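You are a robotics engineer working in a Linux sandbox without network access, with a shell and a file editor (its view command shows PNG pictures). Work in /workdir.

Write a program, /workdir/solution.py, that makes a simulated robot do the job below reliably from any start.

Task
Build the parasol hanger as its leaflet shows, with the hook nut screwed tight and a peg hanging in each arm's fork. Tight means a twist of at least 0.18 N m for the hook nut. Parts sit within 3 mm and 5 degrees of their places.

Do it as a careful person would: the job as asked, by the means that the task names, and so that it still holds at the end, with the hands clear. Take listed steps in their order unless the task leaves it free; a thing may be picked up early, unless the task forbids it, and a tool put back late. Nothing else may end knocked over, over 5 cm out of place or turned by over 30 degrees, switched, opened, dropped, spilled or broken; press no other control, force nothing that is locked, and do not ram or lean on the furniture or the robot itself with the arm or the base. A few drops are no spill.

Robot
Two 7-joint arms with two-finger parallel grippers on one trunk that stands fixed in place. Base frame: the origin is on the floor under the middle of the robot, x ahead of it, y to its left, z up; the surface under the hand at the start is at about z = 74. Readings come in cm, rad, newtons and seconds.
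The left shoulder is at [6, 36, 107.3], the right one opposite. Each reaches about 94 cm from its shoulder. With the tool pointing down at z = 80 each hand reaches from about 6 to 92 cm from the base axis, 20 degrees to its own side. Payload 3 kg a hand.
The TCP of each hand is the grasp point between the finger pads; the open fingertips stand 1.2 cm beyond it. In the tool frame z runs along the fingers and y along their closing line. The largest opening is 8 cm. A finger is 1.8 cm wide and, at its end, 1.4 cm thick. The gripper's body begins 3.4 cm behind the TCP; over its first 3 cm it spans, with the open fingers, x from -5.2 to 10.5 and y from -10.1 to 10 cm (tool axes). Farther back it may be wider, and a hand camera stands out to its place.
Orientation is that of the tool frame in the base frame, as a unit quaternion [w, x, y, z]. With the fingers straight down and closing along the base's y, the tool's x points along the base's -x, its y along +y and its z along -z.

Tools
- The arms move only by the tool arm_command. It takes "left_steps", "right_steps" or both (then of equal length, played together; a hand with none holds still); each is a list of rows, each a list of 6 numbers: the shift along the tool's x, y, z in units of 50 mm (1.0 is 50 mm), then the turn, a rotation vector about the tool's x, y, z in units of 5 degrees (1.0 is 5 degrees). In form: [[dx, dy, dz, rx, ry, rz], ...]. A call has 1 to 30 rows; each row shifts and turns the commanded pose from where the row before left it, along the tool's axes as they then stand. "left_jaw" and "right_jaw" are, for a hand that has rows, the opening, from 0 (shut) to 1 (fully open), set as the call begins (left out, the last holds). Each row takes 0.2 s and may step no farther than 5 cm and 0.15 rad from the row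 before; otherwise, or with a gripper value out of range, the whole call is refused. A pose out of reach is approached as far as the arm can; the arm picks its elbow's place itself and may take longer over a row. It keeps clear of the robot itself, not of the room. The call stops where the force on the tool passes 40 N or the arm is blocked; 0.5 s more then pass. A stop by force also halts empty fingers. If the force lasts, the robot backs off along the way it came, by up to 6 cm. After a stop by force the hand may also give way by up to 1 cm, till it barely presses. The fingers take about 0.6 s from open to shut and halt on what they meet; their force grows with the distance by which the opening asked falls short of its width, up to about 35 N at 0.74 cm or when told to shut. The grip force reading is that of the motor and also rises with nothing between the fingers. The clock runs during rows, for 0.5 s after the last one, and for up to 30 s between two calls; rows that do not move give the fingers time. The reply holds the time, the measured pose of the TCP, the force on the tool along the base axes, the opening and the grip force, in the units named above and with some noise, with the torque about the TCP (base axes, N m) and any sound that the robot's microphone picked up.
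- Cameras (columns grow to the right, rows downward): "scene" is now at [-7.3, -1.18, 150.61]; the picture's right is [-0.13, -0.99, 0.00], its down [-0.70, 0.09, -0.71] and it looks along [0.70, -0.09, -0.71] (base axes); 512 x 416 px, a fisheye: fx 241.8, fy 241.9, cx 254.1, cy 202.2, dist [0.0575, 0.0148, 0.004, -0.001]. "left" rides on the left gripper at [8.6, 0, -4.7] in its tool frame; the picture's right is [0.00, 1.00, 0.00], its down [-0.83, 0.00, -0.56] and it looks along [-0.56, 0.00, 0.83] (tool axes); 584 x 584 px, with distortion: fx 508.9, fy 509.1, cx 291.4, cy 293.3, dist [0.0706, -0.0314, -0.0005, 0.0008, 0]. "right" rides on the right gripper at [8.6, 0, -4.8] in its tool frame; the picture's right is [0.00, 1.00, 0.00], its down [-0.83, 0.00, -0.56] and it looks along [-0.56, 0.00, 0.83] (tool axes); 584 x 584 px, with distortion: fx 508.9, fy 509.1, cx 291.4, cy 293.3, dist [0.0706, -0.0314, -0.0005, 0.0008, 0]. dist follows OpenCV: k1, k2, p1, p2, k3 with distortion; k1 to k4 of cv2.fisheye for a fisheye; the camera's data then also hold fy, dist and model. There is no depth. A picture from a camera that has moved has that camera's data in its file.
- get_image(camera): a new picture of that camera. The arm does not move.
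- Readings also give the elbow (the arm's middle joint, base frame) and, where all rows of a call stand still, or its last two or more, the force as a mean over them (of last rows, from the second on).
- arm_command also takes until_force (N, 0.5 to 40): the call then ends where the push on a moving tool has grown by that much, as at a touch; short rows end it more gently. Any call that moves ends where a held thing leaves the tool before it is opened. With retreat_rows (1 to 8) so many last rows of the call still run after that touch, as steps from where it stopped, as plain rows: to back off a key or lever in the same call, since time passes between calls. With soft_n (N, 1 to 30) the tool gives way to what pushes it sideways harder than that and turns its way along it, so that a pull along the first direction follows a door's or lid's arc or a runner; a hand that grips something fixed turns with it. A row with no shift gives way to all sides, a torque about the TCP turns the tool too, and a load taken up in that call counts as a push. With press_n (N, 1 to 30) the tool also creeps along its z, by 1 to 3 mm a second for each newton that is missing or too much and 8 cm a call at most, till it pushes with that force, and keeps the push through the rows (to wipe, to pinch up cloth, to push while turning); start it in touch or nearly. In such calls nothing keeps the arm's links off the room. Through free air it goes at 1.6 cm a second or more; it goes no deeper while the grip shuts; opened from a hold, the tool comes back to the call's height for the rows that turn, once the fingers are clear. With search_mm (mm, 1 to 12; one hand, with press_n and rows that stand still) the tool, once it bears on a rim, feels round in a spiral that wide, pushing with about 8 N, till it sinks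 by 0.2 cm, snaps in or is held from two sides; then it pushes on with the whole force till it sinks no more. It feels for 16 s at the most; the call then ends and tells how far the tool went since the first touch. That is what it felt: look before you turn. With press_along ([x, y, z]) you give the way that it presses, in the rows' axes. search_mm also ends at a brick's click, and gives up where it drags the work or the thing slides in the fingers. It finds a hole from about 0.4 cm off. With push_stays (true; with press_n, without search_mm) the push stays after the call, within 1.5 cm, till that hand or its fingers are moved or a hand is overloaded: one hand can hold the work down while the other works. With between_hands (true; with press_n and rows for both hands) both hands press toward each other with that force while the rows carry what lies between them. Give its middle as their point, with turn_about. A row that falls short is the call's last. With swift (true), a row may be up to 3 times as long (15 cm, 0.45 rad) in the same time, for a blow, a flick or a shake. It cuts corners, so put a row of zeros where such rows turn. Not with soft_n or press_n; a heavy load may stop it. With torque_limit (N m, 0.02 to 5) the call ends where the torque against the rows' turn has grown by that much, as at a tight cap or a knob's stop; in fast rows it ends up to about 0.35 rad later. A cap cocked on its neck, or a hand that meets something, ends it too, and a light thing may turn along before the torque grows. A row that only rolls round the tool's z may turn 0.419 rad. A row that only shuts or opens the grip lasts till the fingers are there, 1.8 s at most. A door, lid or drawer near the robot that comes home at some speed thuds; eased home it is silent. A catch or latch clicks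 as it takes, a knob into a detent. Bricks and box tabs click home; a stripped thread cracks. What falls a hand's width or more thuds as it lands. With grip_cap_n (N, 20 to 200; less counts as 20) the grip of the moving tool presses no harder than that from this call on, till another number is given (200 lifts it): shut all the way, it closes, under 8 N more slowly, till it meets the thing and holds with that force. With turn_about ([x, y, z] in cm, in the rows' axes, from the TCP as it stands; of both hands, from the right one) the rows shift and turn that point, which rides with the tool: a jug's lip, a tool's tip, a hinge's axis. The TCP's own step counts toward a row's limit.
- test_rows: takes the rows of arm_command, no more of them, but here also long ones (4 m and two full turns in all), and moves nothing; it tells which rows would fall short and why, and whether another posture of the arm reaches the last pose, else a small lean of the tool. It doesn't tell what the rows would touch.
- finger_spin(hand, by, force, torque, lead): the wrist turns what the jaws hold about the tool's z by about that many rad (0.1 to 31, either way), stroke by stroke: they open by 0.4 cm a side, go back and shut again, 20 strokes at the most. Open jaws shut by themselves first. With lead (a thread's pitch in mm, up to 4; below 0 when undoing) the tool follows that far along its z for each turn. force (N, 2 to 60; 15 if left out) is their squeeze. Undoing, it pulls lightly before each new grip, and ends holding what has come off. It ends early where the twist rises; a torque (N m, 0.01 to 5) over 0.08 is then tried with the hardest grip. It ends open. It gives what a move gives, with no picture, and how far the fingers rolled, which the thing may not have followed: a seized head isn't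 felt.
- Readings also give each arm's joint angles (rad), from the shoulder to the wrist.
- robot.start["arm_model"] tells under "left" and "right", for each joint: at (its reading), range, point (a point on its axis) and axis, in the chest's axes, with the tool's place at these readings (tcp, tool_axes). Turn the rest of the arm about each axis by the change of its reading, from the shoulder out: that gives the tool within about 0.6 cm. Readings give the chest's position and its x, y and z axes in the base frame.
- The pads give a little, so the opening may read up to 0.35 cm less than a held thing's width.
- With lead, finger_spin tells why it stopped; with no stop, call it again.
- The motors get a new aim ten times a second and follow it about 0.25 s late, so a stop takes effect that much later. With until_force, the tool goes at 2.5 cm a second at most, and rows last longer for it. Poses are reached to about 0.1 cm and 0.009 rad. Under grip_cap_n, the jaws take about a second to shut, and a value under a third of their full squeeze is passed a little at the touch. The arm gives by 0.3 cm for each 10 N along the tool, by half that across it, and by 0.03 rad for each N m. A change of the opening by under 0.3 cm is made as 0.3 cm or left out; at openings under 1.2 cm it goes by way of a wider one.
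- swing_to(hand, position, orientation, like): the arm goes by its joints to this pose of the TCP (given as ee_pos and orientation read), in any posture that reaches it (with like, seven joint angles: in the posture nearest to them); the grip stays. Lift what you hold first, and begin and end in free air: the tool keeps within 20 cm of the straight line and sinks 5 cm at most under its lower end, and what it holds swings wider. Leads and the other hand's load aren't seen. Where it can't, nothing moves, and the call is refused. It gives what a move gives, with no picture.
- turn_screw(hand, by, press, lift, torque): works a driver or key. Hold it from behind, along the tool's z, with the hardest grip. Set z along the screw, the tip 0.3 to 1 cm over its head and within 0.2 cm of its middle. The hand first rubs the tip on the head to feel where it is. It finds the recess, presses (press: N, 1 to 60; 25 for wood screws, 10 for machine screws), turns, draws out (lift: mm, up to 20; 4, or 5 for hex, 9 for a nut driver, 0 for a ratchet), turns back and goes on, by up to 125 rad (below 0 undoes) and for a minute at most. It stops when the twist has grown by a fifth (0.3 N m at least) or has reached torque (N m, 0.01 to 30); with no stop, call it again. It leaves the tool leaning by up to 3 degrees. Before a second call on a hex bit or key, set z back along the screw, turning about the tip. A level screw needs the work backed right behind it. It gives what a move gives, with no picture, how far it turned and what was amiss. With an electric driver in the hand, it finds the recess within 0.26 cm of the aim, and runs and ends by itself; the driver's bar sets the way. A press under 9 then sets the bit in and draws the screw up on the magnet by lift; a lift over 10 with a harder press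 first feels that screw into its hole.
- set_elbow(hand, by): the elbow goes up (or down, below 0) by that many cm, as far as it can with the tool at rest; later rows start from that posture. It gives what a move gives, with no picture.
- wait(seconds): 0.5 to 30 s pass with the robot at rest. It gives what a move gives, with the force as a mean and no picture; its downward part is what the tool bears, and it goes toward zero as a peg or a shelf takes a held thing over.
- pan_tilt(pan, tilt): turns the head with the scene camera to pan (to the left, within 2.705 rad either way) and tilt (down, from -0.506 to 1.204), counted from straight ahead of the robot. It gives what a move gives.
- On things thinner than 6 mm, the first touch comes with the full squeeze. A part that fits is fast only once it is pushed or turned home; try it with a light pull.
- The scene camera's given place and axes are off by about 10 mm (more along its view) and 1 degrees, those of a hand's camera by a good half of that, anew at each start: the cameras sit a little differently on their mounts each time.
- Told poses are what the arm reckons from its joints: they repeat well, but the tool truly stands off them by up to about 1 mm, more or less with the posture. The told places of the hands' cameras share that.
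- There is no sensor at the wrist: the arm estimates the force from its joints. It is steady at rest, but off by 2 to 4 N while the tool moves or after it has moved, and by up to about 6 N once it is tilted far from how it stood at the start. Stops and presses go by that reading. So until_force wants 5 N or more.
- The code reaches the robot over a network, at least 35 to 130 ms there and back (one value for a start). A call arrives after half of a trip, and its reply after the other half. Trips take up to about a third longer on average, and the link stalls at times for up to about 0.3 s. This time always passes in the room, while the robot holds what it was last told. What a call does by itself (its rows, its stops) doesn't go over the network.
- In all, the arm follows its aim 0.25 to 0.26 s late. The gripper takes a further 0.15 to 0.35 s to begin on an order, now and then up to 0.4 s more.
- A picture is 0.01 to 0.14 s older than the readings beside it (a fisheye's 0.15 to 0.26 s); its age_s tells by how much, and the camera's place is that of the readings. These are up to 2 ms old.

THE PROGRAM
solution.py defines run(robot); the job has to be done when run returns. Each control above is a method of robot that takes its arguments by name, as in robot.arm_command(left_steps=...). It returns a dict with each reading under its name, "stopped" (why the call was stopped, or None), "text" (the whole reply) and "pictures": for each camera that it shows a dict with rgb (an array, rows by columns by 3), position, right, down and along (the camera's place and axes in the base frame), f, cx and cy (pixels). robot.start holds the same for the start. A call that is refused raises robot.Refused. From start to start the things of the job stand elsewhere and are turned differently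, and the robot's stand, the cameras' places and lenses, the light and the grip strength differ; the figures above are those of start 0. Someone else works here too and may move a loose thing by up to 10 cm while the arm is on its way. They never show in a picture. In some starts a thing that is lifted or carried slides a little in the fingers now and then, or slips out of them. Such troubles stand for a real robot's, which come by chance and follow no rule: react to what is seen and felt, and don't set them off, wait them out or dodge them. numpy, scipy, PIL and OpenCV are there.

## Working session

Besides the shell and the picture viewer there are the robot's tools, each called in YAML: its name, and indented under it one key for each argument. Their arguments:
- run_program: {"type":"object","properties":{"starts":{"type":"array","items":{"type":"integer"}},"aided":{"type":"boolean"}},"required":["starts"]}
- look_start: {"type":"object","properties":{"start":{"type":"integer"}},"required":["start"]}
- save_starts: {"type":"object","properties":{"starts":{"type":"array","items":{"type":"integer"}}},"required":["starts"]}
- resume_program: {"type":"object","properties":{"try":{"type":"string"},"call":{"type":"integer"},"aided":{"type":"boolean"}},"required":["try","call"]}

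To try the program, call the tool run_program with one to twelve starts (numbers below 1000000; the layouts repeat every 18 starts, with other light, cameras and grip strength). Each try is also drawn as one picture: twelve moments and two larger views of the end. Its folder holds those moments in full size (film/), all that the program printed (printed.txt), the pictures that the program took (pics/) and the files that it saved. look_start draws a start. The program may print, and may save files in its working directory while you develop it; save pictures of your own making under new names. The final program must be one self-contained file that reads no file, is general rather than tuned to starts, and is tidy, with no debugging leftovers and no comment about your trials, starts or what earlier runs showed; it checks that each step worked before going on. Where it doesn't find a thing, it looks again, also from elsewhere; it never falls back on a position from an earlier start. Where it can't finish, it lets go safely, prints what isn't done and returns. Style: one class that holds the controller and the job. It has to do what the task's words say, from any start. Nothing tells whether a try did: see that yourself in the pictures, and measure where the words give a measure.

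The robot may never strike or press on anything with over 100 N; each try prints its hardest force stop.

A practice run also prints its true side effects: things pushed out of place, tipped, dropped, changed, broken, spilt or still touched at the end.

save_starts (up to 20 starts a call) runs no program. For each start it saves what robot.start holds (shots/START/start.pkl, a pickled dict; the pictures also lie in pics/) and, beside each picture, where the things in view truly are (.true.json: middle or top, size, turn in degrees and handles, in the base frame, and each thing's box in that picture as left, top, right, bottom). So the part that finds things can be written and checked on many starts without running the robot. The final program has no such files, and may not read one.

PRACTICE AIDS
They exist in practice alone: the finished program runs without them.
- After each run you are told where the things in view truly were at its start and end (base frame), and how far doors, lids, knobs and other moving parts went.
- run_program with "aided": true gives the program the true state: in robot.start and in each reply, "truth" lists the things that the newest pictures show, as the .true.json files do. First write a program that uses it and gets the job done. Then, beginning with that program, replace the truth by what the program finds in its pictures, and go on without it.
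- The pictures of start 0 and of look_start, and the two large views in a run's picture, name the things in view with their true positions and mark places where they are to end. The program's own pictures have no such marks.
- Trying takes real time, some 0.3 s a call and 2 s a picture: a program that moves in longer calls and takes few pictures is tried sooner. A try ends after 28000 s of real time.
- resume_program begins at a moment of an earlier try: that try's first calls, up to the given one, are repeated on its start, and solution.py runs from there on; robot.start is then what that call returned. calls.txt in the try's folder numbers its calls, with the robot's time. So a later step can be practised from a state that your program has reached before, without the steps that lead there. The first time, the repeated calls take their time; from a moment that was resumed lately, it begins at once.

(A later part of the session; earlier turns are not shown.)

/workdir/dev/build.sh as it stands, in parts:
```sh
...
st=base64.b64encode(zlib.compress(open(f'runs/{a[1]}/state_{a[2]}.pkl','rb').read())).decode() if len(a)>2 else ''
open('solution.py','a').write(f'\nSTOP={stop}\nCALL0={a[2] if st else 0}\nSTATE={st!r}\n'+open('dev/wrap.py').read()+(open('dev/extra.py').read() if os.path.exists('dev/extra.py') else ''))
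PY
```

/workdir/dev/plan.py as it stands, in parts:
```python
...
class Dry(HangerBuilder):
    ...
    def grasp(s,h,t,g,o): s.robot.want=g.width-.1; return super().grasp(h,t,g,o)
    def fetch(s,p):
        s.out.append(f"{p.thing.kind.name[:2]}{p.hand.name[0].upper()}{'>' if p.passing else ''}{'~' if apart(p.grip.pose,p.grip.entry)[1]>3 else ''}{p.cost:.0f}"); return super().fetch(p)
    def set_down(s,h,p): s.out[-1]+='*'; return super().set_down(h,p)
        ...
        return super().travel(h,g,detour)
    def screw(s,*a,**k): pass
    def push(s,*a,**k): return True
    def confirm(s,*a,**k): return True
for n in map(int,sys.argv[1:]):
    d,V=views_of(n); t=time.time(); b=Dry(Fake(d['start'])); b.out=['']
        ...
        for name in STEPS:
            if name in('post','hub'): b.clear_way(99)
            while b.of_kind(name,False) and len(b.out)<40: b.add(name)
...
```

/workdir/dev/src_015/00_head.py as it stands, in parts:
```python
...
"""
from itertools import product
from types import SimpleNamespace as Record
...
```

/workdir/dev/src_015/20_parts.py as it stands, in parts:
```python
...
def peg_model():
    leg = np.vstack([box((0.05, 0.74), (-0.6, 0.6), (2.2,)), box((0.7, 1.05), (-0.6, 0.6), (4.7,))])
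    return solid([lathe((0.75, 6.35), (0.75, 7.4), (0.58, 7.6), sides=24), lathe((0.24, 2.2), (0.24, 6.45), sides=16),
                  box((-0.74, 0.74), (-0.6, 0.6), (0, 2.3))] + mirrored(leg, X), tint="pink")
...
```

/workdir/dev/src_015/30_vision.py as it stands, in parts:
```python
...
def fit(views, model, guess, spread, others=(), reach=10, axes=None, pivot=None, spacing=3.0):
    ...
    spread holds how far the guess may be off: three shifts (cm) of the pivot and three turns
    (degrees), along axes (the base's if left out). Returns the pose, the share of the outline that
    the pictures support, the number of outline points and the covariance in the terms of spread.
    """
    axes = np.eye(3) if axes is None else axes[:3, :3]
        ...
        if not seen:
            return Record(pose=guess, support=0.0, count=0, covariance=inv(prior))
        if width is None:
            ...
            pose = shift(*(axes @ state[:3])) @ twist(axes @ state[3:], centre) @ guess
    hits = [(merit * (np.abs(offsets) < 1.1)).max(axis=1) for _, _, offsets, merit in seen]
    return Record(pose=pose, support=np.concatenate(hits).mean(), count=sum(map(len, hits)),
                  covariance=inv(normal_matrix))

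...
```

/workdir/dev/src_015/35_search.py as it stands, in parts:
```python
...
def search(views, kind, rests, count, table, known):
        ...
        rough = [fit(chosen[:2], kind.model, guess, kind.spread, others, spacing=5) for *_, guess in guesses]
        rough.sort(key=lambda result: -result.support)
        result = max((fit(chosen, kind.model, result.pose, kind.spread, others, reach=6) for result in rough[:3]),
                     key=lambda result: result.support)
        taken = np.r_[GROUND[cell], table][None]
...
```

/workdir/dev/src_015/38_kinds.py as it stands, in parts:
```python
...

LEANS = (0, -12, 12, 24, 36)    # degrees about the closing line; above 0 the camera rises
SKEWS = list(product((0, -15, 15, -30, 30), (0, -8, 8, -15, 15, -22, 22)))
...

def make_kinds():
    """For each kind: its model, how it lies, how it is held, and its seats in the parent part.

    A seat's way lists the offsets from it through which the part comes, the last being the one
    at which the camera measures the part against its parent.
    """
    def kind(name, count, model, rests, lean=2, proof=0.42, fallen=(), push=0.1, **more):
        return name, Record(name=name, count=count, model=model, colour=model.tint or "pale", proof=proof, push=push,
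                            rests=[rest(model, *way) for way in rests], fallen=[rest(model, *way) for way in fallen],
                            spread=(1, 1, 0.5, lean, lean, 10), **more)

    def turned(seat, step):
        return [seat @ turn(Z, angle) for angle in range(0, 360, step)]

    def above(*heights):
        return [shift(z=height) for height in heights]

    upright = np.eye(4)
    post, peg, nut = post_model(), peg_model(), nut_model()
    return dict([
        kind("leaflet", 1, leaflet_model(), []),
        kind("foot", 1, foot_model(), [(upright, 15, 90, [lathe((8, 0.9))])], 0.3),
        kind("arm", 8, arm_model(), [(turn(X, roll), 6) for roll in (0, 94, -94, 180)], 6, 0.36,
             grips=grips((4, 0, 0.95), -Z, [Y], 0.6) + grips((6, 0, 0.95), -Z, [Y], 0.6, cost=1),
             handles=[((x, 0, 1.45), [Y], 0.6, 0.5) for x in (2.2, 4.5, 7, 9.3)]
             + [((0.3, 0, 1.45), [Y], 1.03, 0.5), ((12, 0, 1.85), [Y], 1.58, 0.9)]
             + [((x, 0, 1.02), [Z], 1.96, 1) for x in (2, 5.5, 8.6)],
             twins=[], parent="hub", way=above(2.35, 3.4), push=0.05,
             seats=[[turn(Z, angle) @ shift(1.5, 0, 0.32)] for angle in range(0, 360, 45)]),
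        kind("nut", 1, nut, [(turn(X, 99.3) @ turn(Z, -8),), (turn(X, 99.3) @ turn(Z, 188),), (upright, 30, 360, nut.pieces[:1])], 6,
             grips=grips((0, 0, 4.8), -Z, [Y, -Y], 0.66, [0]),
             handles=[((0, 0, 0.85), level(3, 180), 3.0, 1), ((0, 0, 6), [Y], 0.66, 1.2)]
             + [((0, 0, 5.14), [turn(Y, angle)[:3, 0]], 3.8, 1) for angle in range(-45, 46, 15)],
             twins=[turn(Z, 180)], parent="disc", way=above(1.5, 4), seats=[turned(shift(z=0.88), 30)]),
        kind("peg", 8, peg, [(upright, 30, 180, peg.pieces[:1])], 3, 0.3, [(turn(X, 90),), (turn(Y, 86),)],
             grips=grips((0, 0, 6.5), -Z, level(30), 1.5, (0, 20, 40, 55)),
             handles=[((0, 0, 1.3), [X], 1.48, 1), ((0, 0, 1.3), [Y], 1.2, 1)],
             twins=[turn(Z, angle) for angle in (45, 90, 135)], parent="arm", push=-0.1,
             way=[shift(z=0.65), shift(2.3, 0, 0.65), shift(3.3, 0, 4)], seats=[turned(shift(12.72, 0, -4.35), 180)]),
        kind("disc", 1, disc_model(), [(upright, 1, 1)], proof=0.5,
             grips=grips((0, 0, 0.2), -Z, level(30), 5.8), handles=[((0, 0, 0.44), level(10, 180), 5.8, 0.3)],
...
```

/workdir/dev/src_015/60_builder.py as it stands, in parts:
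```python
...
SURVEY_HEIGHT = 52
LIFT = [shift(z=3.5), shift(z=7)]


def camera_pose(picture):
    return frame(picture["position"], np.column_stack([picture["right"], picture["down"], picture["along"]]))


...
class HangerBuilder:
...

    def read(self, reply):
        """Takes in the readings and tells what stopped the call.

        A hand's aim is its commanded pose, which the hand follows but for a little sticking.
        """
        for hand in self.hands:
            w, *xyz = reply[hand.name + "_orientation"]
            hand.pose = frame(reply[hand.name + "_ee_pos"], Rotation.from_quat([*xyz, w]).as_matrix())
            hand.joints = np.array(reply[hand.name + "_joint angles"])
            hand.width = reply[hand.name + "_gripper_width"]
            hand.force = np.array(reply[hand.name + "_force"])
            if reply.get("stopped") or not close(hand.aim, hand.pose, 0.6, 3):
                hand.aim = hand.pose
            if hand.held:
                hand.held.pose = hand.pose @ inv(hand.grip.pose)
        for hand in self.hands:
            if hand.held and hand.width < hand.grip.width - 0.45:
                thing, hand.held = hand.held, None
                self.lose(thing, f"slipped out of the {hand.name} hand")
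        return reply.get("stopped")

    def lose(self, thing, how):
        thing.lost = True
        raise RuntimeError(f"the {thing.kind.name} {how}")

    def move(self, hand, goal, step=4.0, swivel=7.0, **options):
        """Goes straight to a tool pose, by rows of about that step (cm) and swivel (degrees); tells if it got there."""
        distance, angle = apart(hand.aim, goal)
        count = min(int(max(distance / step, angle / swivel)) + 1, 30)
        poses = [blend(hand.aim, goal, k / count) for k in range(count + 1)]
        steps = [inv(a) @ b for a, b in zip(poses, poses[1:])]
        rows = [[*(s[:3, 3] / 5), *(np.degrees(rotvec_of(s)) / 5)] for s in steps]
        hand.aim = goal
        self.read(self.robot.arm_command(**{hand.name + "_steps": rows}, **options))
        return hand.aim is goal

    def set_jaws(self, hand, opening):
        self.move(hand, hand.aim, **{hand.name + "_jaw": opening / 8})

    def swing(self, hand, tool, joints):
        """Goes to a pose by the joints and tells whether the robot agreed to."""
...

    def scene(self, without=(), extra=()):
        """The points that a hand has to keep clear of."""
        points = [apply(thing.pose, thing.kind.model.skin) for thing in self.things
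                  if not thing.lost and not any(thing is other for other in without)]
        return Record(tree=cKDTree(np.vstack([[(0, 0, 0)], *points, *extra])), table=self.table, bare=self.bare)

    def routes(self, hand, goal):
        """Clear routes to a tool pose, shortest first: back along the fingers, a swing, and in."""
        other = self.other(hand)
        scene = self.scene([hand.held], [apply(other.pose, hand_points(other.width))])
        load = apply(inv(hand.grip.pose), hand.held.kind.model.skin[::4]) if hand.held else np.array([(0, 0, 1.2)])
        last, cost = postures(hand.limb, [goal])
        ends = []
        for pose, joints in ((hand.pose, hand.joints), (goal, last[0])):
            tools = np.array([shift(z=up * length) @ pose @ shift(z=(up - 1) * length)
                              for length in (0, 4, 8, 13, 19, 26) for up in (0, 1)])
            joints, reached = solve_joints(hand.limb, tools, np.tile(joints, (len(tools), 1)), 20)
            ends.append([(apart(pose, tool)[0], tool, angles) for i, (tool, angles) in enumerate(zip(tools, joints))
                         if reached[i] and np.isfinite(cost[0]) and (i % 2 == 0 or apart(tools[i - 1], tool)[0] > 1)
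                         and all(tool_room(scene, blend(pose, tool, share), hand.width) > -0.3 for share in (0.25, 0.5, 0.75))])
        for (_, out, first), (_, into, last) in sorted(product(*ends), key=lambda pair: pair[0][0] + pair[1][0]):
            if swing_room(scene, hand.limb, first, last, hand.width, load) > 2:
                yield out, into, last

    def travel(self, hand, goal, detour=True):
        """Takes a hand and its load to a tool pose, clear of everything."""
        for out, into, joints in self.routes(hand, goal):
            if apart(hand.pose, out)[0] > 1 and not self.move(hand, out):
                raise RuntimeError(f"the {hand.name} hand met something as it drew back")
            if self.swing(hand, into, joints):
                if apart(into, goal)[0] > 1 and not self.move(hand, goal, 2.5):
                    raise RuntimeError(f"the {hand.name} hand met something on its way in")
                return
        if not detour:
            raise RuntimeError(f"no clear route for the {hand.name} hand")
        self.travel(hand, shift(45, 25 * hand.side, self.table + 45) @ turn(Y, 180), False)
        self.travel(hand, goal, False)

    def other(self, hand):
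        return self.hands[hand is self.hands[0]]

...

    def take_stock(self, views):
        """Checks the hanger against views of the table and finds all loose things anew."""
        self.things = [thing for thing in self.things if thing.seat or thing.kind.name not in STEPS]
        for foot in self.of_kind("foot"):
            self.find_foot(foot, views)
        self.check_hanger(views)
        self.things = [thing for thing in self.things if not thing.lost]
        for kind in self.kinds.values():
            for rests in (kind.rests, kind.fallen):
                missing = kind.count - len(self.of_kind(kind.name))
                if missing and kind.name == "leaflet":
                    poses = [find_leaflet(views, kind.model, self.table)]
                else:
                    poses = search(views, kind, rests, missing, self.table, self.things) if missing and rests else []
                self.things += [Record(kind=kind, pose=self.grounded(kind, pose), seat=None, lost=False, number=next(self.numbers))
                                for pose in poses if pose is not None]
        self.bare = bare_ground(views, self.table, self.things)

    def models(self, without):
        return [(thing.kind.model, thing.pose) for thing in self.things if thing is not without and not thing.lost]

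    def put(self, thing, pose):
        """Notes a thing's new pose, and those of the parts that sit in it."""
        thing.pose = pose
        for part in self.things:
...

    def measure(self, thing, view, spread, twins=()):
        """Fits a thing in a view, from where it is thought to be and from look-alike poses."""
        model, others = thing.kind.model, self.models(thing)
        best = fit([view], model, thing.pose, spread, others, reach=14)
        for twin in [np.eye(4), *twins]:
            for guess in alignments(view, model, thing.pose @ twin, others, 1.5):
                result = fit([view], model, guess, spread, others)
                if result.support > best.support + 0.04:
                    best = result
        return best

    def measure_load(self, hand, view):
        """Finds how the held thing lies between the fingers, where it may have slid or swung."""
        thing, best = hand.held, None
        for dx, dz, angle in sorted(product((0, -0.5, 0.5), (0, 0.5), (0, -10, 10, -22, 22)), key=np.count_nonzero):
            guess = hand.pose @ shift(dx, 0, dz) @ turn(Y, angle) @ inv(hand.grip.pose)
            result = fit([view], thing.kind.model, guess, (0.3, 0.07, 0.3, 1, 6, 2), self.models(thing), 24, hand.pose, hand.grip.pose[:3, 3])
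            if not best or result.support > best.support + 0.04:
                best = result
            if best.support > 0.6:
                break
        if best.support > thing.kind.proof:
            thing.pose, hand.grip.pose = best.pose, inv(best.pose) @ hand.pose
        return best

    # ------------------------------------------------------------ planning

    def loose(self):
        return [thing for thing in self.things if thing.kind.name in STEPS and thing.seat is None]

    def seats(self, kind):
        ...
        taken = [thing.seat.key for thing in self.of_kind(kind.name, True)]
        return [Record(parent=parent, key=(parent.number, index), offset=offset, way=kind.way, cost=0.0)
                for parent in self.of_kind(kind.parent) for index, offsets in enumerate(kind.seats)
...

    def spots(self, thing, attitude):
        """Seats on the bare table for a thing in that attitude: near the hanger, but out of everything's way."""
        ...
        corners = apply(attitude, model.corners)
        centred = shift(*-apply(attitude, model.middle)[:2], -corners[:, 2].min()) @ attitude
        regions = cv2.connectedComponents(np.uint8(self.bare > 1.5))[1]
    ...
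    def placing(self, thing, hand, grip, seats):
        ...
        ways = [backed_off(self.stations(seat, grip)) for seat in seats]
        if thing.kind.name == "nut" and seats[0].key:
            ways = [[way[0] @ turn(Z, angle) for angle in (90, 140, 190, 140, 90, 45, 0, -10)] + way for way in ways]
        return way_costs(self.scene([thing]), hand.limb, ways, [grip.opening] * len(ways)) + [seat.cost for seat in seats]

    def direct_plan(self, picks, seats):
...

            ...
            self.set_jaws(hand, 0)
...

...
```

```bash
cd /workdir; python - <<'E'
import re
def sub(f,a,b,n=1):
    s=open(f).read(); assert s.count(a)>=1,(f,a); open(f,'w').write(s.replace(a,b))
f='src/30_vision.py'
sub(f,'''Returns the pose, the share of the outline that
    the pictures support, the number of outline points and the covariance in the terms of spread.''',
'''Returns the pose, the share of the outline that
    the pictures support, the number of outline points, a merit made of both by which to rank fits,
    and the covariance in the terms of spread.''')
sub(f,"support=0.0, count=0, covariance=inv(prior))","support=0.0, count=0, merit=-9.0, covariance=inv(prior))")
sub(f,'''    hits = [(merit * (np.abs(offsets) < 1.1)).max(axis=1) for _, _, offsets, merit in seen]
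    return Record(pose=pose, support=np.concatenate(hits).mean(), count=sum(map(len, hits)),
                  covariance=inv(normal_matrix))''',
'''    hits = np.concatenate([(merit * (np.abs(offsets) < 1.1)).max(axis=1) for _, _, offsets, merit in seen])
    return Record(pose=pose, support=hits.mean(), count=len(hits), merit=(hits.mean() - 0.25) * np.sqrt(len(hits)),
                  covariance=inv(normal_matrix))


def best_of(results):
    return max(results, key=lambda result: result.merit)''')
f='src/35_search.py'
sub(f,"rough.sort(key=lambda result: -result.support)","rough.sort(key=lambda result: -result.merit)")
sub(f,'''        result = max((fit(chosen, kind.model, result.pose, kind.spread, others, reach=6) for result in rough[:3]),
                     key=lambda result: result.support)''','''        result = best_of(fit(chosen, kind.model, result.pose, kind.spread, others, reach=6) for result in rough[:3])''')
f='src/20_parts.py'
sub(f,"lathe((0.75, 6.35), (0.75, 7.4), (0.58, 7.6), sides=24)","lathe((0.77, 6.35), (0.77, 7.4), (0.6, 7.6), sides=24)")
f='src/38_kinds.py'
sub(f,"LEANS = (0, -12, 12, 24, 36)","LEANS = (0, 12, 24, 36)")
s=open(f).read(); s=s[:s.index('def make_kinds')]+'''def make_kinds():
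    """For each kind: its model, how it lies, how it is held, and its seats in the parent part.

    A seat's way lists the offsets from it through which the part comes. At the first, the part's
    nose is caught in the parent; at the last, the camera measures the part against its parent.
    """
    def kind(name, count, model, rests, lean=2, proof=0.42, fallen=(), twins=(), nose=(0, 0, 0), push=0.1, **more):
        return name, Record(name=name, count=count, model=model, colour=model.tint or "pale", proof=proof,
                            rests=[rest(model, *way) for way in rests], fallen=[rest(model, *way) for way in fallen],
                            spread=(1, 1, 0.5, lean, lean, 10), twins=twins, nose=nose, push=push, **more)

    def turned(seat, step):
        return [seat @ turn(Z, angle) for angle in range(0, 360, step)]

    def above(*heights):
        return [shift(z=height) for height in heights]

    upright = np.eye(4)
    post, peg, nut = post_model(), peg_model(), nut_model()
    return dict([
        kind("leaflet", 1, leaflet_model(), []),
        kind("foot", 1, foot_model(), [(upright, 15, 90, [lathe((8, 0.9))])], 0.3),
        kind("arm", 8, arm_model(), [(turn(X, roll), 6) for roll in (0, 94, -94, 180)], 6, 0.36,
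             grips=grips((4, 0, 0.95), -Z, [Y], 0.6) + grips((6, 0, 0.95), -Z, [Y], 0.6, cost=1),
             handles=[((x, 0, 1.45), [Y], 0.6, 0.5) for x in (2.2, 4.5, 7, 9.3)]
             + [((0.3, 0, 1.45), [Y], 1.03, 0.5), ((12, 0, 1.85), [Y], 1.58, 0.9)]
             + [((x, 0, 1.02), [Z], 1.96, 1) for x in (2, 5.5, 8.6)],
             parent="hub", way=above(1.1, 2.35, 3.4), push=0.05,
             seats=[[turn(Z, angle) @ shift(1.5, 0, 0.32)] for angle in range(0, 360, 45)]),
        kind("nut", 1, nut, [(turn(X, 99.3) @ turn(Z, -8),), (turn(X, 99.3) @ turn(Z, 188),), (upright, 30, 360, nut.pieces[:1])],
             6, 0.33, grips=grips((0, 0, 4.8), -Z, [Y, -Y], 0.66, [0]),
             handles=[((0, 0, 0.85), level(3, 180), 3.0, 1), ((0, 0, 6), [Y], 0.66, 1.2)]
             + [((0, 0, 5.14), [turn(Y, angle)[:3, 0]], 3.8, 1) for angle in range(-45, 46, 15)],
             twins=[turn(Z, 180)], parent="disc", way=above(0.5, 1.5, 4), seats=[turned(shift(z=0.88), 30)]),
        kind("peg", 8, peg, [(upright, 30, 180, peg.pieces[:1])], 3, 0.3, [(turn(X, 90),), (turn(Y, 86),)],
             grips=grips((0, 0, 6.5), -Z, level(30), 1.5, (0, 20, 40, 55)),
             handles=[((0, 0, 1.3), [X], 1.48, 1), ((0, 0, 1.3), [Y], 1.2, 1)],
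             twins=[turn(Z, angle) for angle in (45, 90, 135)], parent="arm", nose=(0, 0, 6), push=-0.1,
             way=[shift(z=0.65), shift(3, 0, 0.65), shift(3, 2.4, 3.5)], seats=[turned(shift(12.72, 0, -4.35), 180)]),
        kind("disc", 1, disc_model(), [(upright, 1, 1)], proof=0.5,
             grips=grips((0, 0, 0.25), -Z, level(30), 5.8), handles=[((0, 0, 0.44), level(10, 180), 5.8, 0.3)],
             parent="hub", way=above(1.1, 2.35, 5.5), seats=[turned(shift(z=2.4), 45)]),
        kind("hub", 1, hub_model(), [(upright, 15, 90, [lathe((2.8, 2))]), (turn(X, 180), 15, 90, [lathe((2.9, 0))])],
             grips=grips((0, 0, 0.55), -Z, level(45), 5.42), handles=[((0, 0, 1.3), level(15, 180), 5.65, 0.7)],
             twins=[turn(Z, 45)] + turned(turn(X, 180, (0, 0, 1.2)), 45)[:2],
             parent="post", way=above(1.3, 4.8, 7.5), seats=[turned(shift(z=13.8), 90)]),
        kind("post", 1, post, [(upright, 30, 90, post.pieces[:1])], 1, fallen=[(turn(X, 86), 6)],
             grips=grips((0, 0, 13.95), -Z, level(90), 1.4), handles=[((0, 0, 7), [X, Y], 1.4, 1)],
             twins=[turn(Z, 45)], parent="foot", way=above(2.9, 4.35, 6), seats=[turned(shift(z=1.15), 90)]),
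    ])
'''
open(f,'w').write(s)

f='src/60_builder.py'
s=open(f).read()
def cut(a,b,new):
    global s
    i=s.index(a); j=s.index(b,i) if b else len(s); s=s[:i]+new+s[j:]
s=s.replace('''LIFT = [shift(z=3.5), shift(z=7)]
''','''LIFT = [shift(z=3.5), shift(z=7)]
EXIT_LENGTHS = (1, 2, 4, 6, 8, 10.5, 13, 16, 19, 22.5, 26)
NUT_TWIST = 0.45    # N m: well above what counts as tight, and well below what turns the foot
NUT_LEAD = 0.0625    # for each half turn
PATIENCE = 20    # rounds of work without a newly seated part before the job is given up
''')
cut('    def read(self, reply):','    def set_jaws','''    def read(self, reply):
        """Takes in the readings and tells what stopped the call.

        A hand's aim is its commanded pose, which the hand follows but for a little sticking.
        """
        for hand in self.hands:
            w, *xyz = reply[hand.name + "_orientation"]
            hand.pose = frame(reply[hand.name + "_ee_pos"], Rotation.from_quat([*xyz, w]).as_matrix())
            hand.joints = np.array(reply[hand.name + "_joint angles"])
            hand.width = reply[hand.name + "_gripper_width"]
            hand.twist = reply[hand.name + "_ft_torque"][2]
            if reply.get("stopped") or not close(hand.aim, hand.pose, 2, 8):
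                hand.aim = hand.pose
            if hand.held:
                hand.held.pose = hand.pose @ inv(hand.grip.pose)
        for hand in self.hands:
            if hand.held and hand.width < EMPTY:
                thing, hand.held = hand.held, None
                self.lose(thing, f"slipped out of the {hand.name} hand")
            if hand.held and hand.width < hand.grip.width - 0.45:
                hand.grip.width = hand.width
                raise RuntimeError(f"the {hand.held.kind.name} is slipping in the {hand.name} hand")
        return reply.get("stopped")

    def lose(self, thing, how):
        thing.lost = True
        raise RuntimeError(f"the {thing.kind.name} {how}")

    def follow(self, hand, poses, **options):
        """Goes through tool poses, a row for each, and tells whether the hand got to the last."""
        rows = []
        for pose in poses:
            step = inv(hand.aim) @ pose
            row = np.round([*(step[:3, 3] / 5), *(np.degrees(rotvec_of(step)) / 5)], 3)
            hand.aim = hand.aim @ shift(*(5 * row[:3])) @ twist(np.radians(5 * row[3:]))
            rows.append(row.tolist())
        stopped = self.read(self.robot.arm_command(**{hand.name + "_steps": rows}, **options))
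        return not stopped and close(hand.pose, poses[-1], 0.6, 3)

    def move(self, hand, goal, step=4.0, **options):
        """Goes straight to a tool pose, by rows of about that step, and tells whether the hand got there."""
        distance, angle = apart(hand.aim, goal)
        count = min(int(max(distance / step, angle / 7)) + 1, 30)
        return self.follow(hand, [blend(hand.aim, goal, (k + 1) / count) for k in range(count)], **options)

''')
s=s.replace('NUT_TWIST =','EMPTY = 0.2    # fingers that shut to less than this hold nothing\nNUT_TWIST =')
cut('    def scene(self','    def other(self','''    def scene(self, without=(), extra=()):
        """The points that a hand has to keep clear of."""
        points = [apply(thing.pose, thing.kind.model.skin) for thing in self.things
                  if (thing.seat or not thing.lost) and not any(thing is other for other in without)]
        return Record(tree=cKDTree(np.vstack([[(0, 0, 0)], *points, *extra])), table=self.table, bare=self.bare)

    def surroundings(self, hand, thing):
        """The scene for a hand that handles a thing, with the other hand in it."""
        other = self.other(hand)
        return self.scene([thing], [apply(other.pose, hand_points(other.width))])

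    def exits(self, hand, scene, load, pose, joints):
        """A tool pose and those that lie clear of it, straight up or back along the fingers, with their postures."""
        def room(tool):
            return min(tool_room(scene, tool, hand.width), scene.tree.query(apply(tool, load), distance_upper_bound=3)[0].min() - 0.5)

        least, ends = min(room(pose) - 0.05, 0), [(0, pose, joints)]
        for direction in [Z, -pose[:3, 2]][:1 + (pose[2, 2] > -0.995)]:
            tools = list(takewhile(lambda tool: room(tool) > least, (shift(*(length * direction)) @ pose for length in EXIT_LENGTHS)))
            if len(tools) > 2:
                angles, reached = solve_joints(hand.limb, np.array(tools[2::2]), [joints] * len(tools[2::2]), 20)
                ends += compress(zip(EXIT_LENGTHS[2::2], tools[2::2], angles), np.cumprod(reached))
        return ends

    def routes(self, hand, goal):
        """Clear routes to a tool pose, shortest first: a straight way out, a swing, and a straight way in."""
        scene = self.surroundings(hand, hand.held)
        load = apply(inv(hand.grip.pose), hand.held.kind.model.skin[::2]) if hand.held else np.array([(0, 0, -2)])
        (posture,), (cost,) = postures(hand.limb, [goal])
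        if np.isfinite(cost):
            pairs = product(self.exits(hand, scene, load, hand.pose, hand.joints), self.exits(hand, scene, load, goal, posture))
            for (_, out, first), (_, into, last) in sorted(pairs, key=lambda pair: pair[0][0] + pair[1][0]):
                if swing_room(scene, hand.limb, first, last, hand.width, load) > 2:
                    yield out, into, last

    def travel(self, hand, goal, detour=True):
        """Takes a hand and its load to a tool pose, clear of everything."""
        for out, into, joints in self.routes(hand, goal):
            if apart(hand.pose, out)[0] > 1 and not self.move(hand, out):
                raise RuntimeError(f"the {hand.name} hand met something as it drew back")
            if self.swing(hand, into, joints):
                length = apart(into, goal)[0]
                if (length > 5 and not self.move(hand, blend(goal, into, 4 / length), 2.5)
                        or length > 1 and not self.move(hand, goal, 0.5, until_force=10)):
                    raise RuntimeError(f"the {hand.name} hand met something on its way in")
                return
        if not detour:
            raise RuntimeError(f"no clear route for the {hand.name} hand")
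        self.travel(hand, shift(45, 25 * hand.side, self.table + 45) @ turn(Y, 180), False)
        self.travel(hand, goal, False)

''')
cut('    def take_stock','    def models','''    def take_stock(self, views):
        """Checks the hanger against views of the table and finds all loose things anew.

        A part that is missed in its seat stays on the list, as lost, until it turns up elsewhere.
        """
        self.things = [thing for thing in self.things if thing.seat or thing.kind.name not in STEPS]
        for foot in self.of_kind("foot"):
            self.find_foot(foot, views)
        self.check_hanger(views)
        missed = [thing for thing in self.things if thing.lost]
        self.things = [thing for thing in self.things if not thing.lost]
        for kind in self.kinds.values():
            for rests in (kind.rests, kind.fallen):
                missing = kind.count - len(self.of_kind(kind.name))
                if missing and kind.name == "leaflet":
                    poses = [find_leaflet(views, kind.model, self.table)]
                else:
                    poses = search(views, kind, rests, missing, self.table, self.things) if missing and rests else []
                self.things += [Record(kind=kind, pose=self.grounded(kind, pose), seat=None, lost=False, number=next(self.numbers))
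                                for pose in poses if pose is not None]
        self.bare = bare_ground(views, self.table, self.things)
        self.things += [thing for thing in missed if len(self.of_kind(thing.kind.name)) < thing.kind.count]

''')
cut('    def measure(self','    # ------------------------------------------------------------ planning','''    def measure(self, thing, view, spread, twins=()):
        """Fits a thing in a view, from where it is thought to be and from look-alike poses."""
        model, others = thing.kind.model, self.models(thing)
        expected = fit([view], model, thing.pose, spread, others, reach=14)
        expected.merit += 0.6
        return best_of([expected] + [fit([view], model, guess, spread, others) for twin in [np.eye(4), *twins]
                                     for guess in alignments(view, model, thing.pose @ twin, others, 1.5)])

    def track(self, parent, view):
        """Follows a part of the hanger as it gives a little, in a view that may hide much of it."""
        result = self.measure(parent, view, (0.3, 0.3, 0.1, 1, 1, 2))
        if result.count > 100 and result.support < 0.6 * parent.kind.proof:
            self.lose(parent, "is not where it was")
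        if result.count > 60 and result.support > parent.kind.proof and close(result.pose, parent.pose, 0.6, 5):
            self.put(parent, result.pose)

    def measure_load(self, hand, view):
        """Finds how the held thing lies between the fingers, where it may have slid or swung."""
        thing, grip, others = hand.held, hand.grip, self.models(hand.held)
        guesses = [hand.pose @ shift(dx, 0, dz) @ turn(Y, angle) @ inv(grip.pose)
                   for (dx, dz), angle in product(((0, 0), (-0.5, 0.3), (0.5, 0.3)), (0, -6, 6, -14, 14, -24, 24, -36, 36))]
        results = [fit([view], thing.kind.model, guess, (0.3, 0.07, 0.3, 1, 6, 2), others, 18, hand.pose, grip.pose[:3, 3])
                   for guess in guesses + [hand.pose @ inv(grip.entry)]]
        best = best_of([result for result in results if result.count >= 100] or results[:1])
        if best.count >= 100 and best.support > (thing.kind.proof if results[0].count >= 100 else 0.7):
            thing.pose, grip.pose = best.pose, inv(best.pose) @ hand.pose
        return best

''')
s=s.replace('way=kind.way, cost=0.0)','way=kind.way, cost=0.0,\n                       home=False, tries=0)')
s=s.replace('def spots(self, thing, attitude):','def spots(self, thing, attitude, height=0.0):').replace('-corners[:, 2].min()) @ attitude','height - corners[:, 2].min()) @ attitude')
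cut('        if thing.kind.name == "nut" and seats[0].key:','        return way_costs(self.scene([thing])','''        if thing.kind.name == "nut" and seats[0].key:
            ways = [[turn(Z, -angle, seat.parent.pose[:3, 3]) @ way[0] for angle in (90, 140, 190, 140, 90, 45, 0, -10)] + way
                    for seat, way in zip(seats, ways)]
''')
cut('    def grasp(self',None,'''    def grasp(self, hand, thing, grip, offset):
        """Measures a thing from an offset before it, goes in and shuts the fingers on it."""
        self.set_jaws(hand, grip.opening)
        self.travel(hand, offset @ thing.pose @ grip.entry)
        result = self.measure(thing, self.look(hand), thing.kind.spread, thing.kind.twins)
        if result.support < thing.kind.proof:
            self.lose(thing, "is not where it was")
        planned, thing.pose = thing.pose @ grip.entry, self.grounded(thing.kind, result.pose)
        goal = thing.pose @ grip.entry
        if not close(planned, goal, 1.5, 10) or tool_room(self.surroundings(hand, thing), goal, grip.opening) < -0.3:
            raise RuntimeError(f"the {thing.kind.name} needs another grip than was planned")
        self.move(hand, blend(goal, offset @ goal, 0.6))
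        self.move(hand, goal, 0.5, until_force=8)
        if close(hand.pose, goal, 0.4, 3):
            self.set_jaws(hand, 0)
            if abs(hand.width - grip.width + 0.1) < 0.3:
                hand.held, hand.grip = thing, Record(**vars(grip))
                return
            self.set_jaws(hand, grip.opening)
        self.failed.append(goal)
        self.move(hand, offset @ goal, 2.5)
        self.lose(thing, "was missed by the fingers")

    def release(self, hand, offset):
        hand.held = None
        self.set_jaws(hand, hand.grip.opening)
        self.move(hand, offset @ hand.aim, 2.5)

    def fetch(self, plan, seats):
        """Lifts a thing as planned and returns the hand that is to take it to one of the seats."""
        self.park(self.other(plan.hand))
        self.grasp(plan.hand, plan.thing, plan.grip, LIFT[-1])
        self.move(plan.hand, LIFT[-1] @ plan.hand.aim, 1.5)
        return self.hand_over(plan.hand, seats) if plan.passing else plan.hand

    def hand_over(self, hand, seats):
        """Passes the held thing to the other hand, in a grip that suits one of the seats."""
        thing = hand.held
        for _ in range(3):
            plan = self.passing_plan([Record(thing=thing, hand=hand, grip=hand.grip, cost=0)], seats)
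            if not plan:
                break
            taker = plan.passing
            self.travel(hand, taker.meeting @ hand.grip.pose)
            self.measure_load(hand, self.look(hand))
            if close(thing.pose, taker.meeting, 1, 6):
                self.grasp(taker.hand, thing, taker.grip, shift(*(-7 * (thing.pose @ taker.grip.pose)[:3, 2])))
                self.release(hand, shift(*(-7 * hand.pose[:3, 2])))
                self.park(hand)
                return taker.hand
        raise RuntimeError(f"the {thing.kind.name} cannot be passed to the other hand")

    def line_up(self, hand, seats):
        """Brings the held part before one of the seats, measures the two there and returns that seat."""
        thing = hand.held
        for _ in range(3):
            costs = self.placing(thing, hand, hand.grip, seats)
            if not np.isfinite(costs.min()):
                break
            seat = seats[costs.argmin()]
            self.travel(hand, self.stations(seat, hand.grip)[-1])
            view = self.look(hand)
            self.measure_load(hand, view)
            if seat.parent.kind:
                result = self.measure(seat.parent, view, (0.5, 0.5, 0.2, 1.5, 1.5, 3))
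                if result.support < seat.parent.kind.proof:
                    self.lose(seat.parent, "is not where it was")
                self.put(seat.parent, result.pose)
            if close(hand.pose, self.stations(seat, hand.grip)[-1], 0.8, 5):
                return seat
        raise RuntimeError(f"the {thing.kind.name} is held so that it cannot be put in")

    def misplacement(self, thing, seat):
        """How far a part's nose lies off a seat, sideways and upward, and by how many degrees the part is turned."""
        home = seat.parent.pose @ seat.offset
        offset = apply(thing.pose, thing.kind.nose) - apply(home, thing.kind.nose)
        return norm(offset[:2]), offset[2], apart(thing.pose, home)[1]

    def caught(self, hand, seat):
        """Whether a new picture shows the held part's nose inside a seat."""
        view = self.look(hand)
        self.measure_load(hand, view)
        self.track(seat.parent, view)
        return np.all(np.less(self.misplacement(hand.held, seat), (0.5, seat.way[0][2, 3] + 0.35, 9)))

    def feel(self, hand):
        """Feels for the opening under the held part, and pushes the part into it."""
        self.follow(hand, [hand.aim] * 3, press_n=12, search_mm=4, press_along=(-hand.aim[2, :3]).tolist())
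        hand.aim = hand.pose

    def insert(self, hand, seats):
        """Puts the held part into one of the seats; where it snags, draws it back and lines it up anew."""
        thing = hand.held
        for _ in range(4):
            seat = self.line_up(hand, seats)
            _, *way = self.stations(seat, hand.grip)
            for station in way[-2::-1]:
                if not self.move(hand, station, 0.4, until_force=8):
                    break
            caught = self.caught(hand, seat)
            if not caught and thing.kind.name != "peg":
                self.feel(hand)
                caught = self.caught(hand, seat)
            if caught:
                thing.seat = seat
                return self.finish(hand)
            for station in way[1:]:
                self.move(hand, station, 0.5)
        raise RuntimeError(f"the {thing.kind.name} does not go in")

    def push_home(self, hand):
        """Takes the held part the rest of the way into its seat."""
        thing, seat = hand.held, hand.held.seat
        if thing.kind.name == "peg":
            self.move(hand, self.stations(seat, hand.grip)[1], 0.2, until_force=8)
        self.move(hand, shift(z=-self.misplacement(thing, seat)[1] - thing.kind.push) @ hand.pose, 0.25, until_force=8)
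        if thing.kind.name != "peg" and self.misplacement(thing, seat)[1] > 0.3:
            self.feel(hand)

    def tighten(self, hand):
        """Screws the held nut down, half a turn at a stroke, until it takes the twist."""
        nut, seat = hand.held, hand.held.seat
        self.move(hand, shift(z=-0.3) @ hand.aim, 0.15, until_force=7)
        hand.held, hand.grip.opening = None, 5.2
        start, axis = hand.aim, nut.pose[:3, 3]

        def turned():
            return (heading(start[:3, 1]) - heading(hand.pose[:3, 1]) + 90) % 360 - 90

        def arc(first, last):
            return [shift(z=-angle / 900) @ turn(Z, -angle, axis) @ start for angle in np.linspace(first, last, 31)[1:]]

        for _ in range(20):
            begun = turned()
            free = self.follow(hand, arc(begun, 180), torque_limit=NUT_TWIST)
            seat.offset, loaded = seat.offset @ turn(Z, begun - turned()), hand.twist
            nut.pose = seat.parent.pose @ seat.offset
            self.set_jaws(hand, hand.grip.opening)
            if loaded - hand.twist > 0.65 * NUT_TWIST:
                return
            if free:
                start = shift(z=-NUT_LEAD) @ start
                self.follow(hand, arc(180, 0))
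            self.set_jaws(hand, 0)
            if abs(hand.width - hand.grip.width) > 0.3:
                break
        self.release(hand, LIFT[-1])
        raise RuntimeError("the nut does not come tight")

    def finish(self, hand):
        """Drives the held part, which has entered its seat, home, lets go of it and checks how it sits."""
        thing, seat = hand.held, hand.held.seat
        seat.tries += 1
        if thing.kind.name == "nut":
            self.tighten(hand)
        else:
            self.push_home(hand)
        self.release(hand, shift(z=5))
        view = self.look(hand)
        self.track(seat.parent, view)
        self.confirm(thing, view)
        sideways, upward, angle = self.misplacement(thing, seat)
        seat.home = np.hypot(sideways, upward) < 0.3 and (angle < 5 or thing.kind.name == "nut")

    def confirm(self, thing, view):
        """Checks that a part which the hand has just left has stayed."""
        result = self.measure(thing, view, (0.3, 0.3, 0.3, 3, 3, 4))
        if result.support < thing.kind.proof or not close(result.pose, thing.pose, 1.5, 20):
            self.lose(thing, "did not stay where it was put")
        self.put(thing, self.grounded(thing.kind, result.pose))

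    def set_down(self, hand, spots):
        thing, seat = hand.held, self.line_up(hand, spots)
        home = self.stations(seat, hand.grip)[0]
        self.move(hand, shift(z=1.5) @ home, 0.5, until_force=8)
        self.move(hand, shift(z=-0.1) @ home, 0.15, until_force=6)
        self.release(hand, LIFT[-1])
        self.confirm(thing, self.look(hand))

    def put_aside(self, hand):
        """Sets the held thing down on a bare spot: upright if it can, else lying, else just as it is held."""
        thing, grip = hand.held, hand.grip
        if thing.seat:
            return self.release(hand, shift(z=5))
        hanging = turn(Y, 180) @ inv(grip.pose)
        choices = [(np.eye(4), 0)] + [(way.pose, 0) for way in thing.kind.rests + thing.kind.fallen]
        for pose, height in choices + [(hanging, max(apply(hanging, thing.kind.model.corners)[:, 2].min() + 1.4, 0))]:
            spots = self.spots(thing, frame((0, 0, 0), pose[:3, :3]), height)
            if spots and np.isfinite(self.placing(thing, hand, grip, spots).min()):
                return self.set_down(hand, spots)
        raise RuntimeError(f"there is no place to put the {thing.kind.name} down")

    # ------------------------------------------------------------ the job

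    def restage(self, picks):
        """Moves a thing by one of the picks to a bare spot, upright if it can, and tells whether it did."""
        if not picks:
            return False
        thing = picks[0].thing
        spots = self.spots(thing, np.eye(4))
        plan = self.direct_plan(picks, spots) or self.passing_plan(picks, spots)
        if not plan:
            spots = self.spots(thing, frame((0, 0, 0), thing.pose[:3, :3]))
            plan = self.direct_plan(picks, spots)
        if plan:
            self.set_down(self.fetch(plan, spots), spots)
        return bool(plan)

    def clear_way(self):
        """Moves aside the parts that the growing hanger would trap."""
        waiting = [thing for thing in self.loose() if self.trapped(thing)]
        while waiting:
            options = [picks for picks in map(self.carrying_picks, waiting) if picks]
            if not options:
                return
            picks = min(options, key=lambda picks: picks[0].cost)
            waiting = [thing for thing in waiting if thing is not picks[0].thing]
            self.restage(picks)

    def add(self, name):
        """Puts in one more part of a kind, or moves it or a neighbour so that this can be done."""
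        kind, things = self.kinds[name], self.of_kind(name, False)
        seats = self.seats(kind)
        for seat in seats:
            seat.cost = sum(max(25 - apart(seat.parent.pose @ seat.offset, thing.pose)[0], 0) for thing in things) / 10
        plan = self.direct_plan([pick for thing in things for pick in self.picks(thing, kind.grips)], seats)
        for thing in things:
            if not plan and (thing.pose[2, 2] < 0.8 or name == "post"):
                plan = self.passing_plan(self.carrying_picks(thing), seats)
        if plan:
            return self.insert(self.fetch(plan, seats), seats)
        wanted = cKDTree(np.vstack([apply(thing.pose, kind.model.skin) for thing in things]))
        gaps = [(wanted.query(apply(thing.pose, thing.kind.model.skin))[0].min(), thing) for thing in self.loose()]
        if not any(self.restage(self.carrying_picks(thing)) for gap, thing in sorted(gaps, key=lambda pair: pair[0]) if gap < 10):
            self.lose(things[0], "cannot be taken where it seems to lie")

    def settle(self, thing):
        """Takes hold again of a part that is in its seat but not home."""
        plan = self.direct_plan(self.picks(thing, thing.kind.grips), [thing.seat])
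        if not plan:
            thing.seat.tries += 1
            raise RuntimeError(f"the {thing.kind.name} cannot be taken hold of again")
        self.park(self.other(plan.hand))
        self.grasp(plan.hand, thing, plan.grip, LIFT[-1])
        self.finish(plan.hand)

    def wanting(self):
        """The kinds of parts that are not all in yet, in the leaflet's order."""
        return [name for name in STEPS if len(self.of_kind(name, True)) < self.kinds[name].count]

    def inspect(self):
        """Looks the finished hanger over and tells whether every part is still in its seat."""
        x, y, _ = self.of_kind("foot")[0].pose[:3, 3]
        self.check_hanger([view for hand in self.hands for dx in (-9, 9)
                           for view in self.look_down(hand, x + dx, y + 9 * hand.side, [0, 90 * hand.side, 180])])
        return not any(thing.lost for thing in self.things)

    def work(self):
        """Does what is most urgent and tells whether the job is done."""
        self.read(self.robot.wait(seconds=0.5))
        wanting, laden = self.wanting(), [hand for hand in self.hands if hand.held]
        proud = [thing for thing in self.things if thing.seat and not thing.seat.home and thing.seat.tries < 3]
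        if laden:
            self.put_aside(laden[0])
        elif not self.of_kind("foot"):
            self.take_stock(self.calibrate())
        elif any(thing.lost for thing in self.things):
            self.take_stock(self.survey())
        elif proud:
            self.settle(proud[0])
        elif not wanting:
            return self.inspect()
        elif not self.of_kind(wanting[0], False):
            self.take_stock(self.survey())
        else:
            if wanting[0] in ("post", "hub"):
                self.clear_way()
            self.add(wanting[0])
        return False

    def attempt(self, action, *arguments):
        try:
            return action(*arguments)
        except (RuntimeError, self.robot.Refused) as mishap:
            print(f"Mishap: {mishap}")

    def build(self):
        """Works until the hanger is built or no headway is made, and leaves the hands empty and clear."""
        most, idle = 0, 0
        while idle < PATIENCE and not self.attempt(self.work):
            seated = sum(thing.seat is not None for thing in self.things)
            most, idle = max(most, seated), 0 if seated > most else idle + 1
        for hand in self.hands:
            if hand.held:
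                self.attempt(self.put_aside, hand)
            self.attempt(self.park, hand)
        for name in STEPS:
            home = sum(thing.seat.home and not thing.lost for thing in self.of_kind(name, True))
            if home < self.kinds[name].count:
                print(f"Not done: {home} of {self.kinds[name].count} of the part '{name}' known to be home")


def run(robot):
    HangerBuilder(robot).build()
''')
open(f,'w').write(s)
sub('src/00_head.py','from itertools import product','from itertools import compress, product, takewhile')

f='dev/wrap.py'
sub(f,"QUIET = ('measure', 'measure_load', 'direct_plan', 'passing_plan', 'look', 'line_up')","QUIET = ('measure', 'measure_load', 'direct_plan', 'passing_plan', 'look', 'line_up', 'misplacement')")
sub(f,"'screw', 'recover', 'refresh', 'confirm'","'tighten', 'settle', 'feel', 'hand_over', 'push_home', 'confirm'")
sub(f,"    if isinstance(x, (list, tuple)): return","    if isinstance(x, tuple) and len(x) == 3 and np.isscalar(x[0]): return '%.2f %.2f %.1f' % x\n    if isinstance(x, (list, tuple)): return")
sub(f,"t.seat is not None, t.lost)","t.seat is not None, t.lost, t.seat and t.seat.home)")
sub(f,"            b.robot.h = 'left'\n            for h","            b.robot.h = 'left'\n            for t in b.things:\n                if t.seat and not hasattr(t.seat, 'home'): t.seat.home, t.seat.tries = True, 1\n            for h")
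f='dev/plan.py'
s=open(f).read()
s=s.replace("    def fetch(s,p):","    def measure_load(s,*a): pass\n    def tighten(s,h): pass\n    def fetch(s,p,seats):").replace("return super().fetch(p)","return super().fetch(p,seats)")
s=s.replace("    def screw(s,*a,**k): pass\n    def push(s,*a,**k): return True\n    def confirm(s,*a,**k): return True\n","")
s=s.replace("b.clear_way(99)","b.clear_way()")
open(f,'w').write(s)
E
cat dev/util.py | head -12; export OMP_NUM_THREADS=1 OPENBLAS_NUM_THREADS=1; dev/build.sh final; (timeout 560 python dev/det.py 0 1 2 3 4 5 6 7 8 > /tmp/d1 2>&1 &  timeout 560 python dev/det.py 9 10 11 12 13 14 15 16 17 > /tmp/d2 2>&1; wait); cat /tmp/d1 /tmp/d2
```

```text
import glob,pickle,sys,time
from itertools import combinations
exec(compile(''.join(open(f).read() for f in sorted(glob.glob('/workdir/src/*.py'))),'/workdir/dev/all.py','exec')); open('/workdir/dev/all.py','w').write(''.join(open(f).read() for f in sorted(glob.glob('/workdir/src/*.py'))))
np.set_printoptions(precision=3,suppress=True,linewidth=170)
def loadview(f,he):
    p=pickle.load(open(f,'rb'))['pic']
    cam=frame(p['position'],np.column_stack([p['right'],p['down'],p['along']]))@shift(*he[3:])@twist(he[:3])
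    v=make_view(p,cam); v.raw=p['rgb']; return v
def overlay(view,items,zoom=3,margin=25,others=(),size=None):
    lines=[outline(view,m,T,others,spacing=4) for m,T in items]; lines=[l for l in lines if l is not None]
    if not lines: return cv2.resize(np.ascontiguousarray(view.raw[::-1,::-1,::-1]),(size or 584,)*2)
    px=np.vstack([l.pixel for l in lines]); lo=np.maximum(px.min(0)-margin,0).astype(int); hi=np.minimum(px.max(0)+margin,584).astype(int)
1.4712505340576172
0: arm 0.24/0.62/12 nut -0.2/0.70/4 peg 0.24/0.47/7 dis 0.17/0.75/1 hub 0.08/0.62/5 pos 0.1/0.65/2 rolls []
1: arm 0.26/0.66/11 nut -0.2/0.78/3 peg 0.33/0.43/6 dis 0.21/0.85/1 hub 0.05/0.71/4 pos 0.16/0.68/2 rolls []
2: arm 0.44/0.52/13 nut -0.2/0.65/4 peg 0.17/0.47/6 dis 0.15/0.88/1 hub 0.16/0.71/5 pos 0.07/0.81/2 rolls [-88, 87]
3: arm 0.4/0.66/10 nut -0.2/0.70/4 peg 0.19/0.42/6 dis 0.15/0.79/1 hub 0.14/0.64/4 pos 0.19/0.81/1 rolls []
4: arm 0.39/0.55/9 nut 0.46/0.58/4 peg 0.18/0.41/5 dis 0.18/0.74/1 hub 0.24/0.67/5 pos 0.26/0.74/3 rolls []
5: arm 0.18/0.62/11 nut 1.0/0.58/8 peg 0.2/0.48/7 dis 0.09/0.87/1 hub 0.13/0.68/4 pos 0.17/0.64/1 rolls [91]
6: arm 0.28/0.55/11 nut -0.2/0.67/4 peg 0.33/0.43/5 dis 0.07/0.87/1 hub 0.1/0.63/3 pos 0.1/0.65/1 rolls []
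7: arm 0.55/0.50/8 nut -0.2/0.68/3 peg 0.22/0.49/4 dis 0.17/0.75/1 hub 0.2/0.61/4 pos 0.17/0.70/1 rolls []
8: arm 0.42/0.47/16 nut -0.2/0.73/3 peg 0.2/0.51/4 dis 0.38/0.88/1 hub 0.23/0.71/3 pos 0.23/0.77/1 rolls []
0.9298624992370605
9: arm 0.26/0.47/29 nut -0.2/0.71/5 peg 0.3/0.41/8 dis 0.12/0.79/1 hub 0.13/0.62/5 pos 0.08/0.66/2 rolls []
10: arm 0.25/0.56/10 nut -0.2/0.64/4 peg 0.16/0.49/7 dis 0.14/0.79/1 hub 0.2/0.71/5 pos 0.21/0.73/2 rolls [91]
11: arm 0.31/0.58/10 nut 0.13/0.71/4 peg 0.15/0.46/7 dis 0.06/0.74/1 hub 0.1/0.61/4 pos 0.07/0.64/2 rolls []
12: arm 0.3/0.52/11 nut -0.2/0.76/4 peg 0.13/0.44/6 dis 0.16/0.77/1 hub 0.13/0.60/4 pos 0.35/0.62/2 rolls []
13: arm 0.35/0.59/10 nut 0.16/0.71/4 peg 0.16/0.45/6 dis 0.22/0.85/1 hub 0.27/0.48/22 pos 0.15/0.69/1 rolls []
14: arm 0.46/0.61/11 nut -0.2/0.65/4 peg 0.19/0.45/4 dis 0.2/0.80/1 hub 0.18/0.64/3 pos 0.06/0.66/1 rolls []
15: arm 0.25/0.52/14 nut -0.2/0.50/3 peg 0.26/0.38/4 dis 0.06/0.73/1 hub 0.14/0.69/3 pos 0.15/0.76/1 rolls []
16: arm 0.42/0.64/6 nut -0.2/0.68/3 peg 0.21/0.41/4 dis 0.31/0.81/1 hub 0.34/0.63/4 pos 0.22/0.70/1 rolls []
17: arm 0.28/0.43/19 nut -0.2/0.60/3 peg 0.17/0.45/4 dis 0.15/0.82/1 hub 0.2/0.66/3 pos 0.15/0.67/1 rolls [20]
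```

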